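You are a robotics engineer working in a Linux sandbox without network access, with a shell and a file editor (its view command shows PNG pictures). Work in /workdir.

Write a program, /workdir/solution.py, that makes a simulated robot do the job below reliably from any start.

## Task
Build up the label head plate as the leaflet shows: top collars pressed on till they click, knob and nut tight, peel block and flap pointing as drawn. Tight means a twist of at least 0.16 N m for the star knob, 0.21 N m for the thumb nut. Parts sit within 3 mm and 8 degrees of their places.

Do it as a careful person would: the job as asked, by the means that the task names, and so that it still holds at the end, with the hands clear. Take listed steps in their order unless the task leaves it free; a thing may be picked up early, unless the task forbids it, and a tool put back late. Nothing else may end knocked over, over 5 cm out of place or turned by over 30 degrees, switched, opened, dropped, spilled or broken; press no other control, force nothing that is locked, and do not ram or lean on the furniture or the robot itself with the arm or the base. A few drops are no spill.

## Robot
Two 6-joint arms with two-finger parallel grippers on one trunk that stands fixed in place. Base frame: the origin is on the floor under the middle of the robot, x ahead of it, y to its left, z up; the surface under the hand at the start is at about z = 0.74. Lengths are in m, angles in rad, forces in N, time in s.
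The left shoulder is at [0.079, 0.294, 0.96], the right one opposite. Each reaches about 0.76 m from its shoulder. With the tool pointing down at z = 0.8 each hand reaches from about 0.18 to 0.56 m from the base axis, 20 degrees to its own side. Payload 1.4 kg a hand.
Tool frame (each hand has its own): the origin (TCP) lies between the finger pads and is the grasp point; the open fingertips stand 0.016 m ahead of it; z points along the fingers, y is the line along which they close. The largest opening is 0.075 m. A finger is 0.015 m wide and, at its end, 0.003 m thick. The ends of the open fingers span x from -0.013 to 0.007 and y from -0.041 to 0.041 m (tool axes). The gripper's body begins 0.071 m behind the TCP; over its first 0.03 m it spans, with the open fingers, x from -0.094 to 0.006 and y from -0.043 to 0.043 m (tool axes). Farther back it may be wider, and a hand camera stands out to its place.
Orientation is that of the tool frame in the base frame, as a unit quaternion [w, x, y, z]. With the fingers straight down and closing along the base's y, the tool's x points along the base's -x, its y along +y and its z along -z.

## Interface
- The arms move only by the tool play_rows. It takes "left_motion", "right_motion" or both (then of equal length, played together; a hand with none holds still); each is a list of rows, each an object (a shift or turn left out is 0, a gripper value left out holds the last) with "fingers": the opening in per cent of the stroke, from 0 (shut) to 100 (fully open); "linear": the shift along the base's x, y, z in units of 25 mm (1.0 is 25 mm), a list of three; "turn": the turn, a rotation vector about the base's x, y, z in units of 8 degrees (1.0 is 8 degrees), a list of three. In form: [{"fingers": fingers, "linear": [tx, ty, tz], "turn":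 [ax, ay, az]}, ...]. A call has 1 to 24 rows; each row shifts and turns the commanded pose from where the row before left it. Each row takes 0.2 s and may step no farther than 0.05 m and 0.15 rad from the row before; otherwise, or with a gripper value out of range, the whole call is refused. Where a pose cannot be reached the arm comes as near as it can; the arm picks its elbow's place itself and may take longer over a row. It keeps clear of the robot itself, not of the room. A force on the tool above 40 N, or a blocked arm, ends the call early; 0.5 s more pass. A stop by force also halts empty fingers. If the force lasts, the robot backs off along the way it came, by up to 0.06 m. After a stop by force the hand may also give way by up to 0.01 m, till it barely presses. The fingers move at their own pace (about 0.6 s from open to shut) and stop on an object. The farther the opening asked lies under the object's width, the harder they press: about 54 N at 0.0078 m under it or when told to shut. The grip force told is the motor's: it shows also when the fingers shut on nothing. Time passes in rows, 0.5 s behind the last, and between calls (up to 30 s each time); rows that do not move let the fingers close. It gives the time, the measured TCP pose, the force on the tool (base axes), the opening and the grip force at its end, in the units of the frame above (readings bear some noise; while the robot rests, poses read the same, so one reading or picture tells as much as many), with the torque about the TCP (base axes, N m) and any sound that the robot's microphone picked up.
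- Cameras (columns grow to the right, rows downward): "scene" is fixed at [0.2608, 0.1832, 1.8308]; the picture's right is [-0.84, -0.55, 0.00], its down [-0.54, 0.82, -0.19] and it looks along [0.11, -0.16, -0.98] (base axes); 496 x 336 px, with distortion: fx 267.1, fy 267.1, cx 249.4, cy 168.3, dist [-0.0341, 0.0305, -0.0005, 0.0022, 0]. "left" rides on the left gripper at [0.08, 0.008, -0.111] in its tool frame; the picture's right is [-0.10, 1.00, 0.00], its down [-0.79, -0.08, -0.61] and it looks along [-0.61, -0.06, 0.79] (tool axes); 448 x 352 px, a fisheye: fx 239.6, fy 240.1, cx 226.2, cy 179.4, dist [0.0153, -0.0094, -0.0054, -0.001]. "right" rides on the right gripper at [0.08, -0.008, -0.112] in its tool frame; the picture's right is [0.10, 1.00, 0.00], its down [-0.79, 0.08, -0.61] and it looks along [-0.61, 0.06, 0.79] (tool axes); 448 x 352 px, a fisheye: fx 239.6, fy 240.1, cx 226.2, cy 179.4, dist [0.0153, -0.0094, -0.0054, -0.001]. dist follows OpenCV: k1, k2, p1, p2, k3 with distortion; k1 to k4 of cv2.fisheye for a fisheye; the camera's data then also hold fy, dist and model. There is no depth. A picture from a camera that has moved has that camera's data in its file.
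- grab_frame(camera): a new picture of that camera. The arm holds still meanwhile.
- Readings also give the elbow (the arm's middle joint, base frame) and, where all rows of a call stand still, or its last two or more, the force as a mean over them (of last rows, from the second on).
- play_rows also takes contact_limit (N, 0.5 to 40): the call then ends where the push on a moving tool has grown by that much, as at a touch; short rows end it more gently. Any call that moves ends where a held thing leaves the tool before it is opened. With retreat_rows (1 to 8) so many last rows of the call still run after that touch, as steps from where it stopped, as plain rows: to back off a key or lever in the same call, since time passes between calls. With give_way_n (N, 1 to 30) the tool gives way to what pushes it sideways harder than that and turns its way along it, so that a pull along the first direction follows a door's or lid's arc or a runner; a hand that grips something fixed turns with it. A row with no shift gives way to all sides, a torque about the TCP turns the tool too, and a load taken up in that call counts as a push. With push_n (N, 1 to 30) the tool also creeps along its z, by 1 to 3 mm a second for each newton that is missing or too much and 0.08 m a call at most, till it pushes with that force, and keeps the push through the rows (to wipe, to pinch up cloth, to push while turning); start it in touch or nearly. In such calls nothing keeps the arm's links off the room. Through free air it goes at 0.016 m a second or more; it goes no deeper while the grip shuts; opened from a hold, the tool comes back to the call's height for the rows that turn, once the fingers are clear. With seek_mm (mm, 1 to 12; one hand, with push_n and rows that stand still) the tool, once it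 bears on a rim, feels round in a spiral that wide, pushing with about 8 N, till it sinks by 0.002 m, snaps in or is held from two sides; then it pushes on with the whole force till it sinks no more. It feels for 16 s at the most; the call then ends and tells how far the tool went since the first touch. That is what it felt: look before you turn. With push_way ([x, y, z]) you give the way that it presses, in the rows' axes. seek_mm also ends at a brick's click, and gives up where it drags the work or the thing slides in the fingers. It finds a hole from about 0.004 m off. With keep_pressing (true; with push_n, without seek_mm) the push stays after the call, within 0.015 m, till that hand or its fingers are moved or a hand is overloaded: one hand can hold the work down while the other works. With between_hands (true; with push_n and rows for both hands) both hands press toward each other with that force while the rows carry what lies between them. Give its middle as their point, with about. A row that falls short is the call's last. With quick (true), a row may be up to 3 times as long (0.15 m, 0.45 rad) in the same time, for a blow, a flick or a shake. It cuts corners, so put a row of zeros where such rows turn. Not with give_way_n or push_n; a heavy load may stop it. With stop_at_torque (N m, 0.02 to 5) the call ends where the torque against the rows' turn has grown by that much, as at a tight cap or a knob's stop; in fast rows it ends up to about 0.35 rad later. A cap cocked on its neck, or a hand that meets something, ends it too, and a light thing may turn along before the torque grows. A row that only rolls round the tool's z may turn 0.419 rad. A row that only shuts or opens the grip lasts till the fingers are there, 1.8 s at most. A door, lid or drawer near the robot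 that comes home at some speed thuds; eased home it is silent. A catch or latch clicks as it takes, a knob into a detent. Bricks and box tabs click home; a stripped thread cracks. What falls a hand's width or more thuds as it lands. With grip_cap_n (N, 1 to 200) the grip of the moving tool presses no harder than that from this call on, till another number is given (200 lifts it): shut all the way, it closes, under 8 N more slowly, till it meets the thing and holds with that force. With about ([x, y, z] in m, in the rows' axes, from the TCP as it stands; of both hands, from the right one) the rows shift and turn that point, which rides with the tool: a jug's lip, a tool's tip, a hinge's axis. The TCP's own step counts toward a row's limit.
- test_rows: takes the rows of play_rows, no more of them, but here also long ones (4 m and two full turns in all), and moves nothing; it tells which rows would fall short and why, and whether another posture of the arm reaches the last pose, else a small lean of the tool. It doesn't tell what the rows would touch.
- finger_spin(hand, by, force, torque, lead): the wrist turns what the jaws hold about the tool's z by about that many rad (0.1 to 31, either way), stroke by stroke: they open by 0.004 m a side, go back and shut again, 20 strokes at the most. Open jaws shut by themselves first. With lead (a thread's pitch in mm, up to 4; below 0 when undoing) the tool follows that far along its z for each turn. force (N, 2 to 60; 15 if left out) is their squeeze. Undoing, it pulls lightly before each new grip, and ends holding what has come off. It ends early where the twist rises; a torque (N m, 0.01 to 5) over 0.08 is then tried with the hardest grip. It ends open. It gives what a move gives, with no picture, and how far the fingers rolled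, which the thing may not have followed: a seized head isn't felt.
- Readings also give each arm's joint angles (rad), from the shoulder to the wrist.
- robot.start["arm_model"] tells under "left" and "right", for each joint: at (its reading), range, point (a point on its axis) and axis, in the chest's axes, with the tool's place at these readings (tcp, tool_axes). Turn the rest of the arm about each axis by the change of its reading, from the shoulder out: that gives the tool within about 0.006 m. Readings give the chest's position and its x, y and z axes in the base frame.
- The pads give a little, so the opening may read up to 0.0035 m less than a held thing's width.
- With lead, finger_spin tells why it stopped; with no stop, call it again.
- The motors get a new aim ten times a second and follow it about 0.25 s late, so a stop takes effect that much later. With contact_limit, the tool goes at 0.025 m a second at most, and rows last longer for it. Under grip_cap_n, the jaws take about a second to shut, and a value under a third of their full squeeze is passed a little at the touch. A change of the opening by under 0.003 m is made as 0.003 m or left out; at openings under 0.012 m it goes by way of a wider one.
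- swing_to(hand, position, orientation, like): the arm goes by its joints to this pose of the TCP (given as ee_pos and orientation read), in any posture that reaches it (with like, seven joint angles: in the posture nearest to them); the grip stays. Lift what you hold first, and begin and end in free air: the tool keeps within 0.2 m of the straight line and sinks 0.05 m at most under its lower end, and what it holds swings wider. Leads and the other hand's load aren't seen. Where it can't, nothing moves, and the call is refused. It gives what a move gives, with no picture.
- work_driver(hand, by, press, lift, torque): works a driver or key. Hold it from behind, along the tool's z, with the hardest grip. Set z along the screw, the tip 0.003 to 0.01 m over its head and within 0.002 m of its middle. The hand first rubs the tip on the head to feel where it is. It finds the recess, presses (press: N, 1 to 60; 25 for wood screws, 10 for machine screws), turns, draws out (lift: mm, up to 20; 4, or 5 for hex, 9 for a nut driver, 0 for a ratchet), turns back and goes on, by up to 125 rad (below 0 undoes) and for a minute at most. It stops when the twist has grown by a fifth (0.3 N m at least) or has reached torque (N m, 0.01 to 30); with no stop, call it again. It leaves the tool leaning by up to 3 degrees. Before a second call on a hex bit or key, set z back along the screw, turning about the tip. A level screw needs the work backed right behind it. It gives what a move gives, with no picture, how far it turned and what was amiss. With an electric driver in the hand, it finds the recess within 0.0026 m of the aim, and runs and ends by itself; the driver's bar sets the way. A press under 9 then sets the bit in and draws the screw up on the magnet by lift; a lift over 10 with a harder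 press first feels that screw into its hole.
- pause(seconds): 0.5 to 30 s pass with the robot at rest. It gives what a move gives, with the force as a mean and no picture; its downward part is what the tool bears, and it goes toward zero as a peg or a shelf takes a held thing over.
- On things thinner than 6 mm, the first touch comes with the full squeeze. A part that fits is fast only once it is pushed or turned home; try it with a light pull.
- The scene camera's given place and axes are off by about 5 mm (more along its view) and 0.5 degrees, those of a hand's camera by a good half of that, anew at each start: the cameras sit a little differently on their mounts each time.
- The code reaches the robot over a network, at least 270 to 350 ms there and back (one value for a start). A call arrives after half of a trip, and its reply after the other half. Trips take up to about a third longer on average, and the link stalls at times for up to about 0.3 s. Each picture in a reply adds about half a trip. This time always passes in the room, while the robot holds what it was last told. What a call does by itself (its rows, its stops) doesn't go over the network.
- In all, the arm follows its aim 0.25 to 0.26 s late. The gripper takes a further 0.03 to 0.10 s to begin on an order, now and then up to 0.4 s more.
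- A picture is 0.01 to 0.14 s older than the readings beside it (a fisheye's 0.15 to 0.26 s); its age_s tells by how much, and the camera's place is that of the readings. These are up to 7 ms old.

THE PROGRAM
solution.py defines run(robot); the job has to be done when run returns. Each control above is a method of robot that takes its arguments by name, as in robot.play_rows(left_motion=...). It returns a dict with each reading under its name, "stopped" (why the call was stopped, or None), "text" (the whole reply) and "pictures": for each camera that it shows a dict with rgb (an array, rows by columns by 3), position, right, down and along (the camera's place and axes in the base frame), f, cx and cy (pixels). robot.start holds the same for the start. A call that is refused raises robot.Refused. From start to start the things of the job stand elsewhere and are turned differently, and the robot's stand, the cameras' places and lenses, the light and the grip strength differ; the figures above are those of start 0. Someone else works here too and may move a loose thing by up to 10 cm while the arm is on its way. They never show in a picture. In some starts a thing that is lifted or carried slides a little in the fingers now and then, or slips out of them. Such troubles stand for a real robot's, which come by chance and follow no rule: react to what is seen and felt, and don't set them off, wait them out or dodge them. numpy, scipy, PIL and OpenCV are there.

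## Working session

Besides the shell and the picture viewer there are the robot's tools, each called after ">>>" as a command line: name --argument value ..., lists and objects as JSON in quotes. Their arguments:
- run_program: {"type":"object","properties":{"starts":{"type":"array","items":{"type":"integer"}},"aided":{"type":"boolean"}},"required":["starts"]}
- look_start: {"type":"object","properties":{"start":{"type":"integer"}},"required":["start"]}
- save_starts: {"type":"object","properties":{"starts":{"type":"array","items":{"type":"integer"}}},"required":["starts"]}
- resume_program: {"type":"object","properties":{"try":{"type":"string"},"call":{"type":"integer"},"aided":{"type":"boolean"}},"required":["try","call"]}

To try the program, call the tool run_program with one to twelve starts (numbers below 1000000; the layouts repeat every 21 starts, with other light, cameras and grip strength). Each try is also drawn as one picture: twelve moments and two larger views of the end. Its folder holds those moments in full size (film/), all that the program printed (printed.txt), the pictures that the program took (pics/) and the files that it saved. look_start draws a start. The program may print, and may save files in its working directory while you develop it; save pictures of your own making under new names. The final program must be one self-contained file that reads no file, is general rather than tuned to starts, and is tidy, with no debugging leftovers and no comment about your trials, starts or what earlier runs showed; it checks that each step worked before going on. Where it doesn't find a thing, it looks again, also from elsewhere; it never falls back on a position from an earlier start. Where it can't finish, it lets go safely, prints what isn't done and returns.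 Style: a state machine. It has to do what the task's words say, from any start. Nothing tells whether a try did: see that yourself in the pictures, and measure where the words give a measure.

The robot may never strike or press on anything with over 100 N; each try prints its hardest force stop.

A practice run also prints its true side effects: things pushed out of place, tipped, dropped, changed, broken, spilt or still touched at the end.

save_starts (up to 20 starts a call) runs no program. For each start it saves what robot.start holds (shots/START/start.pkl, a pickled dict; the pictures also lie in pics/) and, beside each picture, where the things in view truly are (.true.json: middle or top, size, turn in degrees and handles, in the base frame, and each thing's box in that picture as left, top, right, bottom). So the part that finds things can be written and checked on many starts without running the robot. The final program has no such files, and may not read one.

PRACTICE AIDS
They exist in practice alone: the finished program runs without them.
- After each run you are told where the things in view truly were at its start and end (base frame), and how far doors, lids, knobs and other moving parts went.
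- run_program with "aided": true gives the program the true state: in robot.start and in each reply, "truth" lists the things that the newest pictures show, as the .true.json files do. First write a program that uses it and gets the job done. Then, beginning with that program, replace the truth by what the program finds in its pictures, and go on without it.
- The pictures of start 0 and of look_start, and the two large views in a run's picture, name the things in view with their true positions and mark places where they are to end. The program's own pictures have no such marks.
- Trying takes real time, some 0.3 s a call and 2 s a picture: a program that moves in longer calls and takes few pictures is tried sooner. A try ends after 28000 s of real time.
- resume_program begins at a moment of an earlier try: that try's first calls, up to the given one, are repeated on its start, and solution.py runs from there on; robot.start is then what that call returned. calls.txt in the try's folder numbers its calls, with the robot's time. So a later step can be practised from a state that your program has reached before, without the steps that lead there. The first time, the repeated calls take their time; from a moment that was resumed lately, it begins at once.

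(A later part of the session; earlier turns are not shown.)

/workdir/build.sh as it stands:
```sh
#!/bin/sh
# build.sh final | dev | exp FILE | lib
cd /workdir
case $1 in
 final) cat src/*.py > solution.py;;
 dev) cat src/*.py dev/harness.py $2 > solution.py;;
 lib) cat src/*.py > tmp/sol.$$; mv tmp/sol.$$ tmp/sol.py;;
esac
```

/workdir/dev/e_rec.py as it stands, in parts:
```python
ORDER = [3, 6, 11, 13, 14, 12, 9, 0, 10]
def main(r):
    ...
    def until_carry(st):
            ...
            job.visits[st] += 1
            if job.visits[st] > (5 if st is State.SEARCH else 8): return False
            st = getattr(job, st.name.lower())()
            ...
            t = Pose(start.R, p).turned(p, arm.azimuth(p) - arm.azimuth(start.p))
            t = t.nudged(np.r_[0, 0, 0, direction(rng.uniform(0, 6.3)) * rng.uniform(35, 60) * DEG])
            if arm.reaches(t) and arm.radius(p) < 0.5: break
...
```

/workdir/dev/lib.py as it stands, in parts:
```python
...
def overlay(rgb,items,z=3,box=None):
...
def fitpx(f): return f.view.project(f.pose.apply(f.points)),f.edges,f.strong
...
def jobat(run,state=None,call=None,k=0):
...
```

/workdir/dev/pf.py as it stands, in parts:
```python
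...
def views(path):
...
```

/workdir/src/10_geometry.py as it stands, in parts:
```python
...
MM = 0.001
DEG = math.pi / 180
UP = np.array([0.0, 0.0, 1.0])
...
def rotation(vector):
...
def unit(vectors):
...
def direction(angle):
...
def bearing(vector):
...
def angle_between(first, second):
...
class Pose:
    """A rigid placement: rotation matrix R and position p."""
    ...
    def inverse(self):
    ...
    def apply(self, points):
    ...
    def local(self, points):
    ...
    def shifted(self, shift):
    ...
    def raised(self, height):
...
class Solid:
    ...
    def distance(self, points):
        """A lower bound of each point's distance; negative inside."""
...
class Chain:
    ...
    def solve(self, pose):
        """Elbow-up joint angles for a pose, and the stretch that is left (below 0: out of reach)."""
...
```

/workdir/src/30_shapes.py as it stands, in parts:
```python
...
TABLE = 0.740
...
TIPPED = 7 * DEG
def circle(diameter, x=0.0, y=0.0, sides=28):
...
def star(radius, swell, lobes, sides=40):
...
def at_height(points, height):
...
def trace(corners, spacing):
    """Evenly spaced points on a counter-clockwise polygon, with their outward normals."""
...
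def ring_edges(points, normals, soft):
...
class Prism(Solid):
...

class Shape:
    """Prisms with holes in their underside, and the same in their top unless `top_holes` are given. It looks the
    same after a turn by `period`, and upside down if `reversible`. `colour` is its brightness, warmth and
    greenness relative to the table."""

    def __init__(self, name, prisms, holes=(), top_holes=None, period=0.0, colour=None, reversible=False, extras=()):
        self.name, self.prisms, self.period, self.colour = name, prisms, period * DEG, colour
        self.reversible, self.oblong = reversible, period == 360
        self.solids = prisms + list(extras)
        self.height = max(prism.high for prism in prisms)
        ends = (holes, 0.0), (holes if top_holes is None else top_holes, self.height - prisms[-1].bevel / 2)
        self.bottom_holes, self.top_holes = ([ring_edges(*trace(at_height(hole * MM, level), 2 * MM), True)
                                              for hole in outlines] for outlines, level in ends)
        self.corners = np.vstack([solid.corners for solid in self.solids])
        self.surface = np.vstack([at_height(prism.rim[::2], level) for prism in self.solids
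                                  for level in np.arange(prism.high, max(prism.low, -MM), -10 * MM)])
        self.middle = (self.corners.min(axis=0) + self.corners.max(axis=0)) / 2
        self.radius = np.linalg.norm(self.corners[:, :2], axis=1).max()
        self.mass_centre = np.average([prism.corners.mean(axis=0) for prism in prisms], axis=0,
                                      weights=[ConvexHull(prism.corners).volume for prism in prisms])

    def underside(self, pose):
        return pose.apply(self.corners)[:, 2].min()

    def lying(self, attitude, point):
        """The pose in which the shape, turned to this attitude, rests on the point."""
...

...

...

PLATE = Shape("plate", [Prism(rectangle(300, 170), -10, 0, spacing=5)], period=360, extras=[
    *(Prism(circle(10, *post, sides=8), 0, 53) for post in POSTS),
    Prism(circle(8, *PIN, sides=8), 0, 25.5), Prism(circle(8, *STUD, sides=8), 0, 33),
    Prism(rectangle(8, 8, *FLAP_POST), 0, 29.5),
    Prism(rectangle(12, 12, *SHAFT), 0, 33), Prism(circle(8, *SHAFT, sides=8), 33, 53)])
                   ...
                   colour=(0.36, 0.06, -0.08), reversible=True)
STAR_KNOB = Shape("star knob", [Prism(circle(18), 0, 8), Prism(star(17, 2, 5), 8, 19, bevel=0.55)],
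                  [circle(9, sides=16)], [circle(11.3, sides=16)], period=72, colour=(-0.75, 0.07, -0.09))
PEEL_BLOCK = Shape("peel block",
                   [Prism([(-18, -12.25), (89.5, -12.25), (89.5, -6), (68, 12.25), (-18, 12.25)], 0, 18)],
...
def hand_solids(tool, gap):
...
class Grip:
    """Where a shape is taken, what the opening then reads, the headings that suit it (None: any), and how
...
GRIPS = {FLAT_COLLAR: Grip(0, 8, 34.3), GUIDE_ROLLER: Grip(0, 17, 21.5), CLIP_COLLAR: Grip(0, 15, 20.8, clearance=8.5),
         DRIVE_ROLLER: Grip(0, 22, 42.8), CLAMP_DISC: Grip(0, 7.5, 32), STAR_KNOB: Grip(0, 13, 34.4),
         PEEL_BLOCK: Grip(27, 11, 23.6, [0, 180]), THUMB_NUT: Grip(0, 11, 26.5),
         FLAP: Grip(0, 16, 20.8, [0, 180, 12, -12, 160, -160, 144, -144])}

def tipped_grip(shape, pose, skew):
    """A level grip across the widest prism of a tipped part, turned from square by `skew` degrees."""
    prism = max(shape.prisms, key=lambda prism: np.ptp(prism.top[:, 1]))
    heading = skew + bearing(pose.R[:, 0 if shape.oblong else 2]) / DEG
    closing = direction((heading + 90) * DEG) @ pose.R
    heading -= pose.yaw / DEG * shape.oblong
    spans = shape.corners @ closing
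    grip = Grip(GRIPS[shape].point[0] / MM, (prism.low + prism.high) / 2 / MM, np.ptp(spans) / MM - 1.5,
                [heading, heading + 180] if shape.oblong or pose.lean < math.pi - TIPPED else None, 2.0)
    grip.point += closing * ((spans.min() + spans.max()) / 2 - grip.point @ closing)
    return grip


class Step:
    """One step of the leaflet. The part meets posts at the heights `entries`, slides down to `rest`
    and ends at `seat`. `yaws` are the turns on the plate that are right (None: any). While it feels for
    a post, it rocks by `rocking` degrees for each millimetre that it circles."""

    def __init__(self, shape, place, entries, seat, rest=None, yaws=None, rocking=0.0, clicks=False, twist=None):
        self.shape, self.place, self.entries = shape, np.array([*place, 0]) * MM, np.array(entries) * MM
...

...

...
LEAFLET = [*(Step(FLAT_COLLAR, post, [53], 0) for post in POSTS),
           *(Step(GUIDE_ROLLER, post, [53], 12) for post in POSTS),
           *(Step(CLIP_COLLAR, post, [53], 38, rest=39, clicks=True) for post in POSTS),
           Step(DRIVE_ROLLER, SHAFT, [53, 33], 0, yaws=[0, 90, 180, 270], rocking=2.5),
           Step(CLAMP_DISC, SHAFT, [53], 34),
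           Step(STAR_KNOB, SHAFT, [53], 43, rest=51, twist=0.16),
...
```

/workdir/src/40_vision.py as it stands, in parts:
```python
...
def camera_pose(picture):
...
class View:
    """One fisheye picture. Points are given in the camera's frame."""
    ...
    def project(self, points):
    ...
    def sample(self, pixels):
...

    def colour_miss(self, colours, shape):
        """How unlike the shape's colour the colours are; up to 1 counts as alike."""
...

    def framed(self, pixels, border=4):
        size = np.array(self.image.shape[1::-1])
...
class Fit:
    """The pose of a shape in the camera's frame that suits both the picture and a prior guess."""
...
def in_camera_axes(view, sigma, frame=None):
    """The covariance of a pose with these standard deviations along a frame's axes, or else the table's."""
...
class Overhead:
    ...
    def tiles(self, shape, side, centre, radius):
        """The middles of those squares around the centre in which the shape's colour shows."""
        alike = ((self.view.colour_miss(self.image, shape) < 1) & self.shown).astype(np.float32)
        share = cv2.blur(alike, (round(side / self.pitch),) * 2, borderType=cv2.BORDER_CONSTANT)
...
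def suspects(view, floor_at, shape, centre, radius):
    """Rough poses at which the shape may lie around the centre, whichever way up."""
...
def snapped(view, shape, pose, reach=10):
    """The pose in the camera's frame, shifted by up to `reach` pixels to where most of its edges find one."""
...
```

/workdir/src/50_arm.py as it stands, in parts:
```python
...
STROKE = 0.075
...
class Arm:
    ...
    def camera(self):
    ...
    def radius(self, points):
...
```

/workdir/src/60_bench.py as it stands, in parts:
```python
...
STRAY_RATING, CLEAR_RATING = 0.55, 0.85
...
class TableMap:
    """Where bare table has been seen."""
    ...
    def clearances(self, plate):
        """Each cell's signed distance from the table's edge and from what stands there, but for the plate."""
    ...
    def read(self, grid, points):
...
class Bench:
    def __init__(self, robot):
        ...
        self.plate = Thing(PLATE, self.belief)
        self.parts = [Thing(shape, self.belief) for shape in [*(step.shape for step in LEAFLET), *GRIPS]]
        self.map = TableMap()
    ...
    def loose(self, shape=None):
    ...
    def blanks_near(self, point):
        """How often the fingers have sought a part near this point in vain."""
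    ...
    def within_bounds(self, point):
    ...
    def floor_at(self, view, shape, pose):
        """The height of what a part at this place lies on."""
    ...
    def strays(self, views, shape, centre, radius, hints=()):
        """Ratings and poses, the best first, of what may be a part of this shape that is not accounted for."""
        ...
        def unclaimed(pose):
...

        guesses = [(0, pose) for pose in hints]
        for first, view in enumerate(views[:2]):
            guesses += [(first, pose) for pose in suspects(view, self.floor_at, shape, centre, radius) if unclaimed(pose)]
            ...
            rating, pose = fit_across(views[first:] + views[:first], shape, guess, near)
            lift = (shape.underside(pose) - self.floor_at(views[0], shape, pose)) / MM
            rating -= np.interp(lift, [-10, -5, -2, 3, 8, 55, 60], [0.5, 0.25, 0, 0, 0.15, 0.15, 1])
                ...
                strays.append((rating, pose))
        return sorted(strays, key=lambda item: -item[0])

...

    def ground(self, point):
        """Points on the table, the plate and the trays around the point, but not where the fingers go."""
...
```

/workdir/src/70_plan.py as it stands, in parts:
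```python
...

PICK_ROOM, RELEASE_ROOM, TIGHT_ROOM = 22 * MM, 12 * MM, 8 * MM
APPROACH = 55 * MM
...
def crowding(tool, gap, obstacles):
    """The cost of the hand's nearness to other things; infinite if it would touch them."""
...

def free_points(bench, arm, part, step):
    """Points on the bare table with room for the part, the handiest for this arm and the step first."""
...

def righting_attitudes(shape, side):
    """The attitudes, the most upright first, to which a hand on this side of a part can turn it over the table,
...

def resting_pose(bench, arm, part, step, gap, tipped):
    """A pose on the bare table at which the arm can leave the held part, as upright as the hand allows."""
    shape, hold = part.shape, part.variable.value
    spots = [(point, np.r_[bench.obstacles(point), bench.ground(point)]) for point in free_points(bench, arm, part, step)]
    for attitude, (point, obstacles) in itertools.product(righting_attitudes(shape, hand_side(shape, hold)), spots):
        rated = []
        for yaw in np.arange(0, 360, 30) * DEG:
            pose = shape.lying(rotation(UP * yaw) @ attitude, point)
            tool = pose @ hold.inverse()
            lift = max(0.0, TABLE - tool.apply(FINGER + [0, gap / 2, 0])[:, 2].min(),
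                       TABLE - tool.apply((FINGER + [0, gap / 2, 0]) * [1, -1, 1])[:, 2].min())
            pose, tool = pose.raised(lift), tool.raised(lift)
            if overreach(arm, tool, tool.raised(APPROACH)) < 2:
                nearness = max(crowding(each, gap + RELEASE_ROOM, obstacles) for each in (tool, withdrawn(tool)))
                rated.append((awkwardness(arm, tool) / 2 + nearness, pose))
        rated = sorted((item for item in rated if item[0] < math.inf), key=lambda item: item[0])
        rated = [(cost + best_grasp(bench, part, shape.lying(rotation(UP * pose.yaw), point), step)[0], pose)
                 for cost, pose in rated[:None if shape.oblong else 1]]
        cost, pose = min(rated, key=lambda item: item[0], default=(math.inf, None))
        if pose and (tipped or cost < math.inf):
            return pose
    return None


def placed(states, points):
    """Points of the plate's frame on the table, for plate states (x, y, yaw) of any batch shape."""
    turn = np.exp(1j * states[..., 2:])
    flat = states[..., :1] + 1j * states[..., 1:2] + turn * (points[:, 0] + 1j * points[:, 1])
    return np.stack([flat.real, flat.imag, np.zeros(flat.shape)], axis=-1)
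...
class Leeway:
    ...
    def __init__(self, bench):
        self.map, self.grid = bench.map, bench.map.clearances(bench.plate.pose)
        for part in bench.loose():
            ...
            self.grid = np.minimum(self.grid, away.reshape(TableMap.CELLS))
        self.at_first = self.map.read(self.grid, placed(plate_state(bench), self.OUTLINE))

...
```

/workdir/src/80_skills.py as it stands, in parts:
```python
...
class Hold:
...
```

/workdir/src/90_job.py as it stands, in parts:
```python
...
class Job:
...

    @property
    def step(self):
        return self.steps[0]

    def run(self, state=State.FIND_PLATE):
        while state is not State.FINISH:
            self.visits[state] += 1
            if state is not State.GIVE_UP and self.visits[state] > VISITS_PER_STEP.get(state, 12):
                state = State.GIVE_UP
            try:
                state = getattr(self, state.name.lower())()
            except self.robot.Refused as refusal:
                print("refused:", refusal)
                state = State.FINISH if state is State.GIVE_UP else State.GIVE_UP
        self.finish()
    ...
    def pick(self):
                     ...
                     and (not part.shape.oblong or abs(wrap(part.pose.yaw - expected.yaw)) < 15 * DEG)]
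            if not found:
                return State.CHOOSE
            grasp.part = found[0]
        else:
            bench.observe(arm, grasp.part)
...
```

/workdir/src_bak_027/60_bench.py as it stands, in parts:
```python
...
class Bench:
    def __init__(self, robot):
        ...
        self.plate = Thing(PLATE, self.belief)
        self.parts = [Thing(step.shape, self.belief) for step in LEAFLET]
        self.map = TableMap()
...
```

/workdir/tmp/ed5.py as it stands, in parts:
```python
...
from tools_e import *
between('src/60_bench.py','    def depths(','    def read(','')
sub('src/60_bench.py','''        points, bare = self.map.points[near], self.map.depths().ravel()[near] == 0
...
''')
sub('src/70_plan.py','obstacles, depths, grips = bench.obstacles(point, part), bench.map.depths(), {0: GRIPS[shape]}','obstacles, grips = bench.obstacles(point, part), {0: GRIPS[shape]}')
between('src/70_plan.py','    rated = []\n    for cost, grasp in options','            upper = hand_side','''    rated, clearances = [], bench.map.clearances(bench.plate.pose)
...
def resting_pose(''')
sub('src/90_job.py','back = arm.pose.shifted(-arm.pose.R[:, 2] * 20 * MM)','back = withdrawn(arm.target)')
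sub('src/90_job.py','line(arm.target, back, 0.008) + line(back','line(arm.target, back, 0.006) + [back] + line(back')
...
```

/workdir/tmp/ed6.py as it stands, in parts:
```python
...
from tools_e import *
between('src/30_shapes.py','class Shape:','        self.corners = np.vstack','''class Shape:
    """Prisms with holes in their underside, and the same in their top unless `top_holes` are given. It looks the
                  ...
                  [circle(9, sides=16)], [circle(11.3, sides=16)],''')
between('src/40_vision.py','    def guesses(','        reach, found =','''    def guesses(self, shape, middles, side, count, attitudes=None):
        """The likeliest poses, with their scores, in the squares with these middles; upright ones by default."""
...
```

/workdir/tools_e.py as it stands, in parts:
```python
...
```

View /workdir/tmp/a.png

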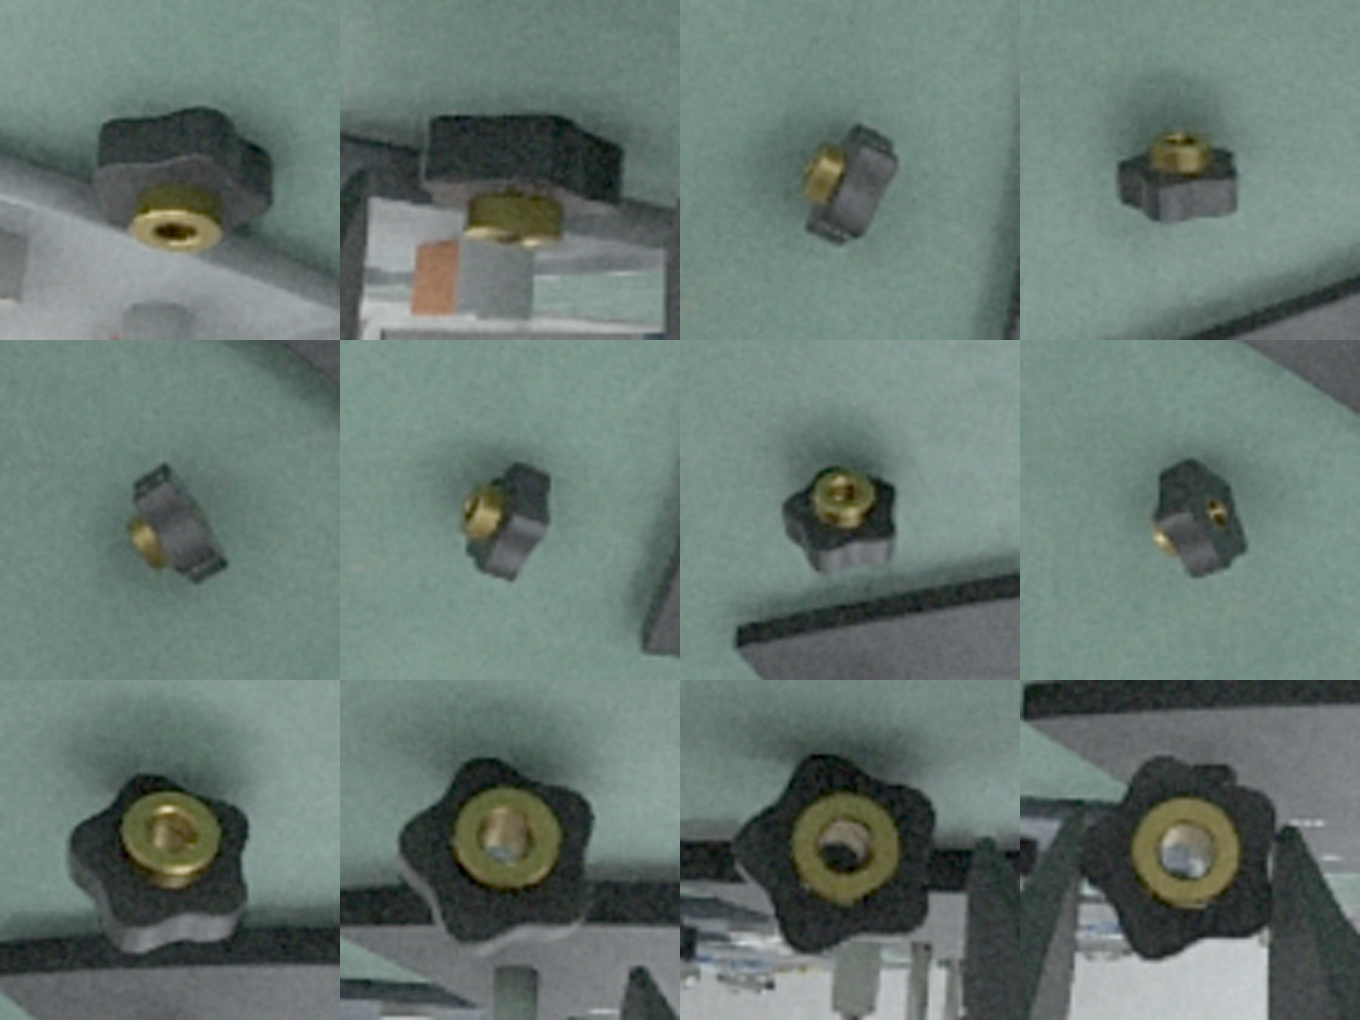

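```bash
cd /workdir && cat > tmp/ed.py <<'E'
from tools_e import *
f='src/60_bench.py'
sub(f,"[Thing(shape, self.belief) for shape in [*(step.shape for step in LEAFLET), *GRIPS]]","[Thing(step.shape, self.belief) for step in LEAFLET]")
between(f,"            lift = (shape.underside(pose) - self.floor_at(views[0]","        return sorted(strays",'''            middle, lift = pose.apply(shape.middle), shape.underside(pose) - self.floor_at(views[0], shape, pose)
            rating -= np.interp(lift / MM, [-10, -5, -2, 3, 8, 55, 60], [0.5, 0.25, 0, 0, 0.15, 0.15, 1])
            rating -= 0.15 * self.blanks_near(middle) + 0.25 * mistakable(middle)
            if rating > STRAY_RATING and unclaimed(pose) and self.within_bounds(middle):
                strays.append((rating, pose))
''')
sub(f,'''        guesses = [(0, pose) for pose in hints]
''','''        def mistakable(middle):
            return any(np.linalg.norm((part.pose.apply(part.shape.middle) - middle)[:2]) < 12 * MM
                       for part in known if part.shape is shape or part in self.loose())

        guesses = [(0, pose) for pose in hints]
''')
sub(f,'''    def ground(self, point):''','''    def room(self):
        """Each map cell's distance from the table's edge and from all that stands there, but for the plate."""
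        room = self.map.clearances(self.plate.pose)
        for part in self.loose():
            away = np.linalg.norm((self.map.points - part.pose.apply(part.shape.middle))[:, :2], axis=1)
            room = np.minimum(room, away.reshape(room.shape) - part.shape.half_diagonal)
        return room

    def ground(self, point):''')

f='src/30_shapes.py'
between(f,"class Shape:","    def underside",'''class Shape:
    """Prisms with holes in their underside, and the same in their top unless `top_holes` are given. It looks the
    same after a turn by `period`, and upside down if `reversible`. `colour` is its brightness, warmth and
    greenness relative to the table; the lowest prism may have a `foot_colour` of its own."""

    def __init__(self, name, prisms, holes=(), top_holes=None, period=0.0, colour=None, foot_colour=None,
                 reversible=False, extras=()):
        self.name, self.prisms, self.period = name, prisms, period * DEG
        self.colour, self.foot_colour = colour, foot_colour
        self.reversible, self.oblong = reversible, period == 360
        self.solids = prisms + list(extras)
        self.height = max(prism.high for prism in prisms)
        ends = (holes, 0.0), (holes if top_holes is None else top_holes, self.height - prisms[-1].bevel / 2)
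        self.bottom_holes, self.top_holes = ([ring_edges(*trace(at_height(hole * MM, level), 2 * MM), True)
                                              for hole in outlines] for outlines, level in ends)
        self.corners = np.vstack([solid.corners for solid in self.solids])
        self.surface = np.vstack([at_height(prism.rim[::2], level) for prism in self.solids
                                  for level in np.arange(prism.high, max(prism.low, -MM), -10 * MM)])
        self.middle = (self.corners.min(axis=0) + self.corners.max(axis=0)) / 2
        self.radius = np.linalg.norm(self.corners[:, :2], axis=1).max()
        self.half_diagonal = np.linalg.norm(self.corners - self.middle, axis=1).max()
        self.mass_centre = np.average([prism.corners.mean(axis=0) for prism in prisms], axis=0,
                                      weights=[ConvexHull(prism.corners).volume for prism in prisms])

''')
sub(f,"period=72, colour=(-0.75, 0.07, -0.09))","period=72,\n                  colour=(-0.75, 0.07, -0.09), foot_colour=BRASS)")
sub(f,"[circle(9, sides=16)],\n                  colour=(-0.18, 0.46, 0.02))","[circle(9, sides=16)],\n                  colour=BRASS)")
sub(f,"\nPLATE = Shape(","BRASS = (-0.18, 0.46, 0.02)\n\nPLATE = Shape(")
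between(f,"def tipped_grip","class Step",'''def tipped_grip(shape, pose, skew):
    """A level grip across the widest prism of a tipped part, turned from square by `skew` degrees. An oblong
    part is only taken by its top, so that it will slide off the lower finger when the hand lies on its side."""
    prism = max(shape.prisms, key=lambda prism: np.ptp(prism.top[:, 1]))
    heading = skew + bearing(pose.R[:, 0 if shape.oblong else 2]) / DEG
    closing, upward = direction((heading + 90) * DEG) @ pose.R, pose.R[2]
    heading -= pose.yaw / DEG * shape.oblong
    spans = shape.corners @ closing
    grip = Grip(GRIPS[shape].point[0] / MM, (prism.low + prism.high) / 2 / MM, np.ptp(spans) / MM - 1.5,
                [heading, heading + 180] if shape.oblong or pose.lean < math.pi - TIPPED else None, 2.0)
    grip.point += closing * ((spans.min() + spans.max()) / 2 - grip.point @ closing)
    if shape.oblong:
        near = np.linalg.norm((prism.rim - grip.point)[:, :2], axis=1) < 15 * MM
        top = max((at_height(prism.rim[near], level) @ upward).max() for level in (prism.low, prism.high))
        grip.point += upward * max(0.0, top - 3 * MM - grip.point @ upward)
    return grip


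''')

f='src/40_vision.py'
between(f,"    def colour_miss(self, colours, shape):","    def framed",'''    def colour_miss(self, colours, wanted):
        """How unlike the wanted colour the colours are; up to 1 counts as alike."""
        red, green, blue = np.moveaxis(np.log((colours + 5) / (self.table_colour + 5)), -1, 0)
        seen = np.stack([(red + green + blue) / 3, (red - blue) / 2, (2 * green - red - blue) / 4], axis=-1)
        return np.linalg.norm((seen - wanted) / [0.6, 0.1 + 0.3 * abs(wanted[1]), 0.08], axis=-1)

''')
sub(f,"self.view.colour_miss(self.image, shape)","self.view.colour_miss(self.image, shape.colour)")
between(f,"    @property\n    def colour_miss(self):","    @property\n    def good",'''    @property
    def colour_miss(self):
        def miss(points, middle, wanted):
            inner = self.pose.apply(0.75 * points + 0.25 * middle)
            return self.view.colour_miss(np.median(self.view.sample(self.view.project(inner)), axis=0), wanted)

        shape, foot = self.shape, self.shape.prisms[0]
        on_foot = foot.distance(self.points) < 0.5 * MM
        if shape.foot_colour is None or min(on_foot.sum(), (~on_foot).sum()) < 10:
            return miss(self.points, shape.middle, shape.colour)
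        return (miss(self.points[on_foot], foot.corners.mean(axis=0), shape.foot_colour)
                + miss(self.points[~on_foot], shape.prisms[1].corners.mean(axis=0), shape.colour)) / 2

''')

f='src/70_plan.py'
between(f,"def free_points(","def righting_attitudes",'''def free_points(bench, arm, part, step, room):
    """Points on the bare table with room around them, the handiest for this arm and the step first."""
    points = bench.map.points.reshape(*TableMap.CELLS, 3)[::5, ::5].reshape(-1, 3)
    goal = bench.plate.pose.apply(step.place)
    fitter = min(bench.arms, key=lambda each: each.radius(goal))
    points = points[(bench.map.read(room, points) > min(part.shape.half_diagonal, 28 * MM) + FREE_ROOM)
                    & (points[:, 0] > 0.27) & (arm.radius(points) < 0.56) & (fitter.radius(points) < 0.56)]
    cost = np.abs(fitter.radius(points) - 0.36) + np.abs(arm.radius(points) - 0.4)
    points = points[np.argsort(cost + 0.2 * np.linalg.norm(points - goal, axis=1))][:120]
    return points[::1 + len(points) // 45]


def withdrawn(tool):
    """The pose in which a hand that lies on its side has drawn its lower finger from under a part."""
    return tool.shifted(-45 * MM * tool.R[2, 1] * unit(tool.R[:, 1] * [1, 1, 0]))


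def over_table(tool, gap, height=0.0):
    """How far the tool has to rise for its fingers to be at least this high over the table."""
    lowest = min(pose.apply(solid.corners)[:, 2].min() for solid, pose in hand_solids(tool, gap)[:2])
    return max(0.0, TABLE + height - lowest)


''')
between(f,"def resting_pose(","def placed(",'''def resting_pose(bench, arm, part, step, gap, tipped):
    """A pose on the bare table at which the arm can leave the held part, as upright as the hand allows."""
    shape, hold, opening = part.shape, part.variable.value, gap + RELEASE_ROOM
    from_plate = PLATE.prisms[0].distance(at_height(bench.plate.pose.local(bench.map.points), -MM))
    room = np.minimum(bench.room(), from_plate.reshape(TableMap.CELLS))
    spots = [(point, np.r_[bench.obstacles(point), bench.ground(point)])
             for point in free_points(bench, arm, part, step, room)]
    for attitude, (point, obstacles) in itertools.product(righting_attitudes(shape, hand_side(shape, hold)), spots):
        rated = []
        for yaw in np.arange(0, 360, 30) * DEG:
            pose = shape.lying(rotation(UP * yaw) @ attitude, point)
            pose = pose.raised(over_table(pose @ hold.inverse(), gap))
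            tool = pose @ hold.inverse()
            if (bench.map.read(room, pose.apply(shape.surface)).min() > FREE_ROOM - 5 * MM
                    and overreach(arm, tool, tool.raised(APPROACH)) < 2):
                opened = tool.raised(over_table(tool, opening, 2.5 * MM))
                nearness = max(crowding(each, opening, obstacles) for each in (opened, withdrawn(opened)))
                rated.append((awkwardness(arm, tool) / 2 + nearness, pose))
        rated = sorted((item for item in rated if item[0] < math.inf), key=lambda item: item[0])
        rated = [(cost + best_grasp(bench, part, shape.lying(rotation(UP * pose.yaw), point), step)[0], pose)
                 for cost, pose in rated[:None if shape.oblong else 1]]
        cost, pose = min(rated, key=lambda item: item[0], default=(math.inf, None))
        if pose and (tipped or cost < math.inf):
            return pose
    return None


''')
sub(f,"PICK_ROOM, RELEASE_ROOM, TIGHT_ROOM = 22 * MM, 12 * MM, 8 * MM","PICK_ROOM, RELEASE_ROOM, TIGHT_ROOM, FREE_ROOM = 22 * MM, 12 * MM, 8 * MM, 20 * MM")
between(f,"        self.map, self.grid = bench.map, bench.map.clearances","        self.at_first","        self.map, self.grid = bench.map, bench.room()\n")

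f='src/90_job.py'
sub(f,'''            if not found:
                return State.CHOOSE
''','''            if not found:
                bench.blanks.append(expected.apply(self.step.shape.middle))
                return State.CHOOSE
''')
E
python tmp/ed.py; cat dev/t6all.py dev/set6.py; cat > tmp/q.py <<'E'
exec(open('dev/lib.py').read())
for run,call in (('37_5',777),('37_5',535),('37_2',558),('37_10',1176),('37_10',405)):
    job=jobat(run,'SET_DOWN',call); h=job.hold; sh=h.part.shape; hold=h.part.variable.value
    if sh.oblong:
        g=tipped_grip(sh,job.grasp.origin,0); d=g.point-h.grip.point; print(d*1e3); h.part.variable.value=hold=hold@Pose(np.eye(3),-d)
    t=time.time(); p=resting_pose(job.bench,h.arm,h.part,job.step,h.arm.gap,h.tipped)
    print(run,call,sh.name,'->',p and (round(p.lean/DEG),p.p*1e3), p and 'tool z %s'%(p@hold.inverse()).R[:,2],'%.0fs'%(time.time()-t))
E
python tmp/q.py
```

```text
exec(open('dev/t6.py').read())
if os.environ.get('X'): exec(open(os.environ['X']).read())
part=int(sys.argv[1])
for n,(run,c,job,sh,x,V,aim,off) in enumerate(cases(sys.argv[2:])):
    if n%2!=part and part<2 or run=='35_9' and not sys.argv[2:]: continue
    b=job.bench; t0=time.time(); R1=b.strays(V[:3],sh,aim,0.13)
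    v=V[3]; ray=v.camera.R@SWEET_RAY; spot=R1[0][1].apply(sh.middle) if R1 else v.camera.p+ray*(TABLE-v.camera.p[2])/ray[2]
    R=b.strays(V[3:]+V[:3],sh,spot,0.03,[p for _,p in R1[:4]])
    def d(p): return np.linalg.norm(p.apply(sh.middle)-np.array(x['centre'])-off)*1e3 if x else 999
    def le(p):
        a=p.lean/DEG; return min(abs(a-x['tilt']),abs(180-a-x['tilt']) if sh.reversible else 999) if x else 999
    out=[]
    for Q in (R1,R):
        good=[(r,d(p),le(p)) for r,p in Q if d(p)<8 and le(p)<15]; bad=[(r,d(p),p.lean/DEG) for r,p in Q if not(d(p)<8 and le(p)<15)]
        ok=bool(good) and (not bad or good[0][0]>bad[0][0]) or (not x and not bad)
        out.append('%s %-14s|%-16s'%('ok ' if ok else 'BAD','%.2f d%.1f l%.0f'%good[0] if good else '-','%.2f d%.0f l%.0f'%bad[0] if bad else ''))
    print('%-5s %4d %s %4s'%(run,c,sh.name[:5],x and x['tilt']),*out,'%.0fs'%(time.time()-t0),flush=True)
# every two-round search of runs with injected drops: six views and the truth
def set6(runs=(35,)):
    global REC
    for d in sorted(sum((glob.glob('runs/%03d_*'%n) for n in runs),[])):
        run='%d_%s'%(int(d[5:8]),d.split('start')[1]); L=M.log(run); REC=Rec(Fake(L[0][2])); S=snaps(run)
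        T=[l.split() for l in open(d+'/trace.txt')]; sees=[]; name=None
        for n,w in enumerate(T):
            if len(w)<4: continue
            if w[2]=='SEARCH': name=' '.join(w[3:-1]); c0=int(w[0]); sees=[]
            if w[2]=='see': sees.append((int(w[0]),w[3]))
            if w[2]=='strays' and w[3]=='6':
                key=min((x for x in S if x[0]>=int(w[0]) and x[1] in('CHOOSE','PICK')),default=None)
                if not key or key[0]!=int(w[0]): continue
                job=unsnap(S[key])[0]; b=job.bench; sh=next(s for s in GRIPS if s.name==name); V=[]
                for c,side in sees[-6:]:
                    arm=b.arms[side=='l']; pic=L[c][2]['pictures'][arm.side]; arm.play.value=arm.play.value*0
                    v=View(arm,pic); v.gap=STROKE; v.joints=arm.chain.solve(camera_pose(pic)@arm.nominal_mount.inverse())[0]; V.append(v)
                v=V[0]; ray=v.camera.R@SWEET_RAY; aim=v.camera.p+ray*(TABLE-v.camera.p[2])/ray[2]
                truth=[t for c,_ in sees[-6:] for t in L[c][2].get('truth') or []]
                tp=[t for i in range(int(w[0]),max(0,int(w[0])-60),-1) for t in (L[i][2].get('truth') or []) if 'plate' in t['name']]
                off=(b.plate.pose.p-tpose(tp[0]).p)*[1,1,0] if tp else np.zeros(3)
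                seen=np.array(' '.join(w[4:]).split('[')[1].split(']')[0].split(),float)*MM if len(w)>4 else None
                last=min(b.loose(sh),key=lambda p:np.linalg.norm(p.pose.apply(sh.middle)-(aim if seen is None else seen)),default=None)
                if last: last.found=False
                cand=[t for t in truth if SH.get(t['name']) is sh and not any(np.linalg.norm(t['centre']+off-p.pose.apply(sh.middle))<.012 for p in b.loose(sh))]
                x=min(cand,key=lambda t:np.linalg.norm(t['centre']-aim),default=None)
                if x is not None and np.linalg.norm((x['centre']-aim)[:2])>.17: x=None
                yield run,int(w[0]),job,sh,x,V,aim,off,' '.join(w[4:])
[ 0.  0. -6.]
37_5 777 peel block -> (114, array([ 310.75, -183.22,  758.51])) tool z [-0.04  0.91 -0.41] 0s
[-1.59  7.83  0.05]
37_5 535 flap -> (24, array([ 355.26, -469.71,  744.48])) tool z [ 0.19 -0.89 -0.4 ] 0s
[-1.5   7.94  0.1 ]
37_2 558 flap -> (24, array([ 260.55, -560.55,  744.48])) tool z [-0.28 -0.87 -0.41] 0s
[ 0.14 -9.69 -0.4 ]
37_10 1176 peel block -> (27, array([ 364.34, -292.  ,  745.56])) tool z [ 0.79 -0.43 -0.44] 0s
37_10 405 star knob -> (90, array([ 475.07, -234.59,  757.6 ])) tool z [-0.1   0.68 -0.73] 1s
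```

```bash
cd /workdir && cat dev/t6.py dev/t6.sh; cat > tmp/q.py <<'E'
exec(open('dev/lib.py').read())
L=M.log('37_10'); 
for call0,calls in ((412,(415,419,423)),(412,(512,515,519,522,525,529)),(592,(595,598,602,605,608,611))):
    job=jobat('37_10','SEARCH',call0); b=job.bench; arm=b.arms[0]; V=[]
    for c in calls:
        while L[c][0]!='grab_frame': c-=1
        pic=L[c][2]['pictures']['right']; arm.play.value=arm.play.value*0
        v=View(arm,pic); v.gap=STROKE; v.joints=arm.chain.solve(camera_pose(pic)@arm.nominal_mount.inverse())[0]; V.append(v)
    t=[t for t in L[c][2]['truth'] if t['name']=='star knob'][0]; P=np.array(t['centre']); print(t)
    R=b.strays(V[:3],STAR_KNOB,P,0.13); print([(round(r,2),p.apply(STAR_KNOB.middle)*1e3,p.R[:,2]) for r,p in R[:6]])
    if len(V)>3: R=b.strays(V[3:]+V[:3],STAR_KNOB,P,0.03,[p for _,p in R[:4]]); print([(round(r,2),p.R[:,2]) for r,p in R[:12]])
E
python tmp/q.py
```

```text
exec(open('dev/lib.py').read()); Fit.__init__=_fit
REC=Rec(Fake(M.load(0)))
def cases(only=()):
    for blob in pickle.load(open('tmp/set6.pkl','rb')):
        d=unsnap(blob)[0]
        if not only or '%s_%d'%d[:2] in only: yield d
python dev/t6all.py 0 > tmp/$1.0 & python dev/t6all.py 1 > tmp/$1.1; wait; sort -k1,1 -k2,2n tmp/$1.0 tmp/$1.1 > tmp/$1.txt
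{'name': 'star knob', 'centre': [0.471, -0.248, 0.758], 'size': [0.037, 0.035, 0.019], 'yaw': 9.0, 'tilt': 90, 'foot_top_z': [0.735, 0.78]}
[]
{'name': 'star knob', 'centre': [0.471, -0.248, 0.758], 'size': [0.037, 0.035, 0.019], 'yaw': 9.0, 'tilt': 90, 'foot_top_z': [0.735, 0.78]}
[(np.float64(0.78), array([ 471.36, -249.92,  760.9 ]), array([-0.16,  0.99, -0.02])), (np.float64(0.77), array([ 470.7 , -249.77,  761.49]), array([-0.13,  0.99, -0.04]))]
[(np.float64(0.68), array([-0.16,  0.99, -0.  ])), (np.float64(0.68), array([-0.16,  0.99,  0.01])), (np.float64(0.68), array([-0.16,  0.99,  0.  ])), (np.float64(0.68), array([-0.16,  0.99,  0.  ]))]
{'name': 'star knob', 'centre': [0.469, -0.349, 0.758], 'size': [0.037, 0.035, 0.019], 'yaw': -172.0, 'tilt': 90, 'foot_top_z': [0.733, 0.783]}
[(np.float64(0.65), array([ 472.68, -351.64,  760.1 ]), array([ 0.15, -0.99,  0.02])), (np.float64(0.64), array([ 472.44, -351.63,  761.04]), array([ 0.13, -0.99,  0.01]))]
[(np.float64(0.69), array([ 0.15, -0.99,  0.  ])), (np.float64(0.68), array([ 0.15, -0.99,  0.  ])), (np.float64(0.65), array([ 0.14, -0.99,  0.01]))]
```

```bash
cd /workdir && cat > tmp/q.py <<'E'
exec(open('dev/lib.py').read())
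L=M.log('37_10'); ims=[]
job=jobat('37_10','SEARCH',412); b=job.bench; arm=b.arms[0]; V=[]
for c in (415,419,423,512,515,519,522,525,529):
    while L[c][0]!='grab_frame': c-=1
    pic=L[c][2]['pictures']['right']; arm.play.value=arm.play.value*0
    v=View(arm,pic); v.gap=STROKE; v.joints=arm.chain.solve(camera_pose(pic)@arm.nominal_mount.inverse())[0]; V.append(v)
P=np.array([.471,-.248,.758])
R=b.strays(V[3:6],STAR_KNOB,P,0.13); R=b.strays(V[6:]+V[3:6],STAR_KNOB,P,0.03,[p for _,p in R[:4]]); pose=R[0][1]
for v in V:
    g=v.camera.inverse()@pose; f=Fit(v,STAR_KNOB,snapped(v,STAR_KNOB,g),in_camera_axes(v,spread(2,2,3,3)),[4,2.5,2],[],True)
    x,y=v.project(f.pose.apply(STAR_KNOB.middle)); print('q%.2f c%.2f'%(f.quality,f.colour_miss), f.count, f.soft.sum())
    ims.append(overlay(v.image.astype(np.uint8),[fitpx(f)],6.5,(x,y,32)))
M.mont(ims,3,'tmp/a.png')
for v in V[:2]:
    S=list(suspects(v,b.floor_at,STAR_KNOB,P,0.13)); print(len(S),[(np.round(np.linalg.norm(p.apply(STAR_KNOB.middle)-P)*1e3),round(angle_between(p.R[:,2],pose.R[:,2])/DEG)) for p in S if np.linalg.norm(p.apply(STAR_KNOB.middle)-P)<.02])
E
python tmp/q.py
```

```text
q0.58 c0.47 126 51
q0.75 c0.95 126 50
q0.69 c0.78 107 37
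q0.74 c0.47 106 36
q0.91 c0.28 22 0
q0.80 c0.77 103 36
q0.63 c0.91 124 48
q0.78 c1.43 131 50
q0.78 c0.94 101 35
40 [(np.float64(11.0), 90), (np.float64(13.0), 90), (np.float64(4.0), 1), (np.float64(3.0), 160), (np.float64(9.0), 171), (np.float64(7.0), 134), (np.float64(9.0), 60), (np.float64(5.0), 36), (np.float64(6.0), 148), (np.float64(9.0), 84), (np.float64(9.0), 104), (np.float64(5.0), 114), (np.float64(7.0), 103), (np.float64(13.0), 148)]
40 [(np.float64(10.0), 90), (np.float64(11.0), 90), (np.float64(2.0), 20), (np.float64(8.0), 172), (np.float64(7.0), 142), (np.float64(6.0), 124), (np.float64(4.0), 54), (np.float64(10.0), 134), (np.float64(6.0), 54), (np.float64(6.0), 20), (np.float64(3.0), 52), (np.float64(5.0), 132), (np.float64(8.0), 154), (np.float64(13.0), 108), (np.float64(5.0), 99), (np.float64(9.0), 42), (np.float64(10.0), 104), (np.float64(13.0), 36), (np.float64(3.0), 102), (np.float64(10.0), 99)]
```

View /workdir/tmp/a.png

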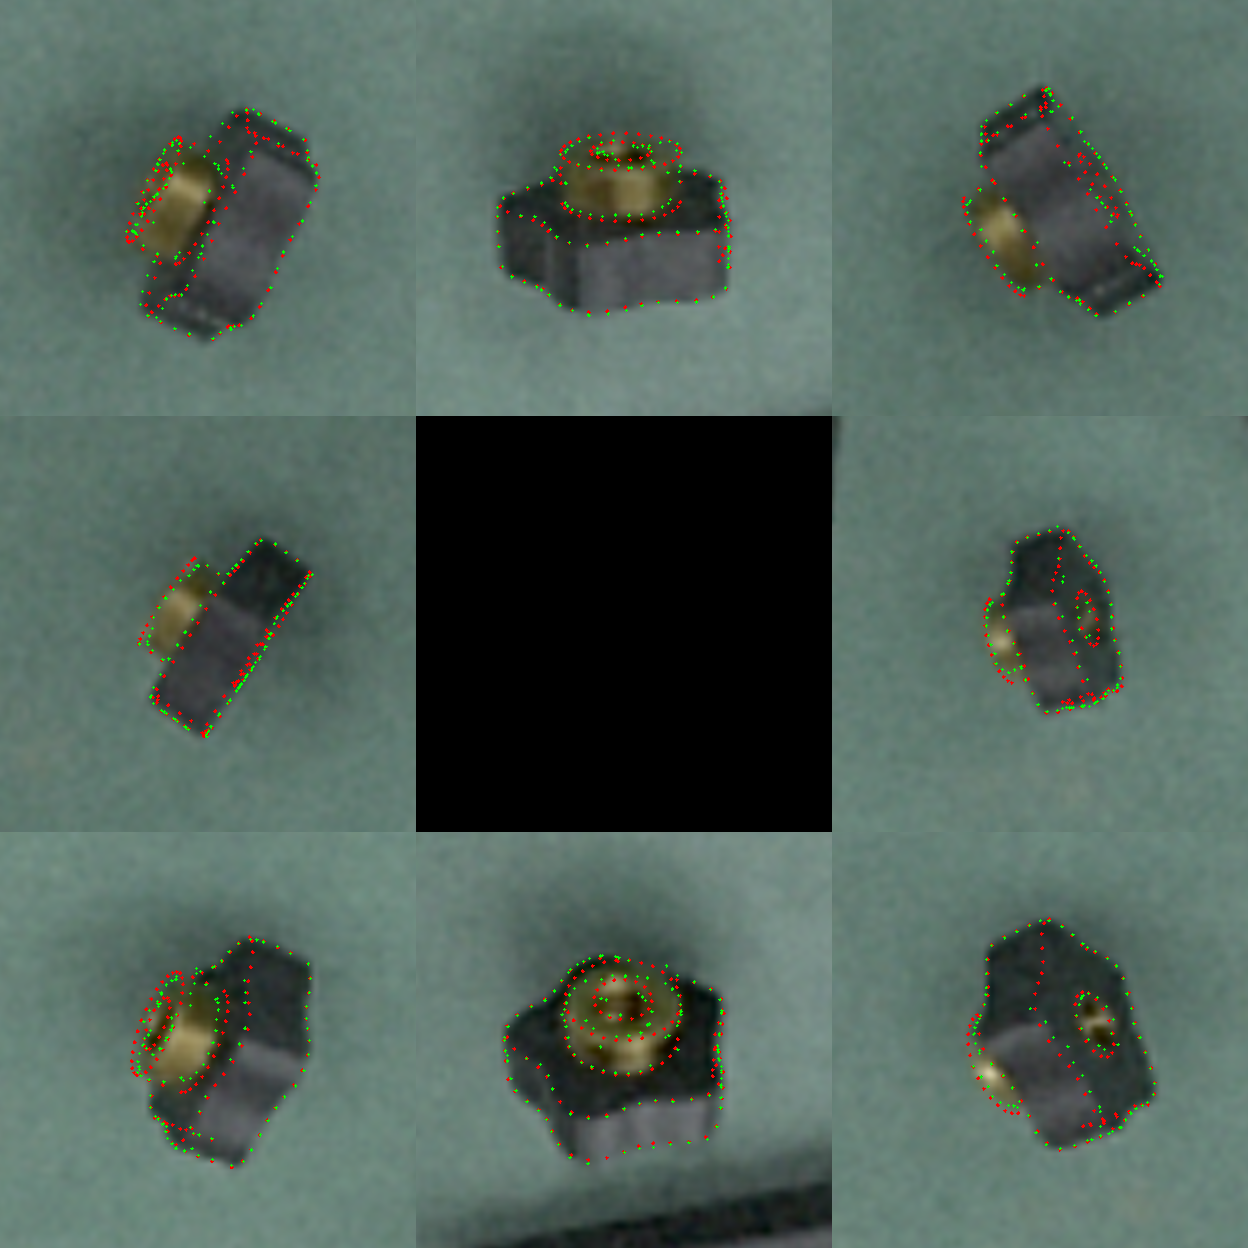

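```bash
cd /workdir && cat > tmp/q.py <<'E'
exec(open('dev/lib.py').read())
L=M.log('37_10'); sets=[]
def views(b,calls):
    arm=b.arms[0]; V=[]
    for c in calls:
        while L[c][0]!='grab_frame': c-=1
        pic=L[c][2]['pictures']['right']; arm.play.value=arm.play.value*0
        v=View(arm,pic); v.gap=L[c-1][2].get('right_finger_gap',L[c-2][2].get('right_finger_gap',STROKE)); v.joints=arm.chain.solve(camera_pose(pic)@arm.nominal_mount.inverse())[0]; V.append(v)
    return V,np.array([t for t in L[c][2]['truth'] if t['name']=='star knob'][0]['centre'])
for c0,calls,more in ((412,(512,515,519,522,525,529),(415,419,423,533,536)),(592,(595,598,602,605,608,611),()),(372,(376,379,382,385,388,391),(394,397,400))):
    b=jobat('37_10','SEARCH',c0).bench; V,P=views(b,calls+more)
    R=b.strays(V[:3],STAR_KNOB,P,0.05); R=b.strays(V[3:6]+V[:3],STAR_KNOB,P,0.03,[p for _,p in R[:4]]); sets.append((V,R[0][1]))
def score(sh):
    out=[]
    for V,pose in sets:
        q=[]
        for v in V:
            g=v.camera.inverse()@pose; f=Fit(v,sh,snapped(v,sh,g),in_camera_axes(v,spread(2,2,3,3)),[4,2.5,2],[],True)
            if f.share>.5: q.append(f.quality)
        out.append(np.mean(q))
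    return np.array(out)
for d,h,bv,bs,hole in [(18,8,0,.55,9),(18,7,0,.55,9),(18,8,1,.55,9),(18,7,1,.55,9),(17,7,0,.55,9),(17,7,.8,.55,9),(17.5,7,.8,.55,9),(18,7,1.5,.55,9),(18,7,1,.55,8),(18,7,1,.55,10),(18,7,1,1,9),(18,6.5,1,.55,9)]:
    sh=Shape('k',[Prism(circle(d),0,h,bevel=bv),Prism(star(17,2,5),h,19,bevel=bs)],[circle(hole,sides=16)],[circle(11.3,sides=16)],period=72,colour=STAR_KNOB.colour,foot_colour=BRASS)
    s=score(sh); print(d,h,bv,bs,hole,s,s.mean().round(3))
E
python tmp/q.py
```

```text
18 8 0 0.55 9 [0.74 0.74 0.71] 0.73
18 7 0 0.55 9 [0.8  0.81 0.77] 0.794
18 8 1 0.55 9 [0.79 0.75 0.75] 0.764
18 7 1 0.55 9 [0.83 0.8  0.79] 0.806
17 7 0 0.55 9 [0.81 0.81 0.77] 0.796
17 7 0.8 0.55 9 [0.82 0.83 0.76] 0.801
17.5 7 0.8 0.55 9 [0.83 0.81 0.78] 0.805
18 7 1.5 0.55 9 [0.82 0.81 0.78] 0.803
18 7 1 0.55 8 [0.83 0.8  0.8 ] 0.807
18 7 1 0.55 10 [0.83 0.8  0.78] 0.802
18 7 1 1 9 [0.83 0.79 0.78] 0.801
18 6.5 1 0.55 9 [0.81 0.81 0.77] 0.797
```

```bash
cd /workdir && cat > tmp/ed.py <<'E'
from tools_e import *
sub('src/30_shapes.py',"[Prism(circle(18), 0, 8), Prism(star(17, 2, 5), 8, 19, bevel=0.55)]","[Prism(circle(17.8), 0, 7, bevel=0.8), Prism(star(17, 2, 5), 7, 19, bevel=0.55)]")
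sub('dev/e_rec.py',"ORDER = [3, 6, 11, 13, 14, 12, 9, 0, 10]","ORDER = [14, 12, 11, 14, 12, 11, 10]")
sub('dev/e_rec.py',"(5 if st is State.SEARCH else 8)","(7 if st is State.SEARCH else 9)")
sub('dev/e_rec.py',"rng.uniform(35, 60)","rng.uniform(45, 65)")
E
python tmp/ed.py; ./build.sh dev dev/e_rec.py && python -c "import ast;ast.parse(open('solution.py').read())"
```

```text
(no output)
```

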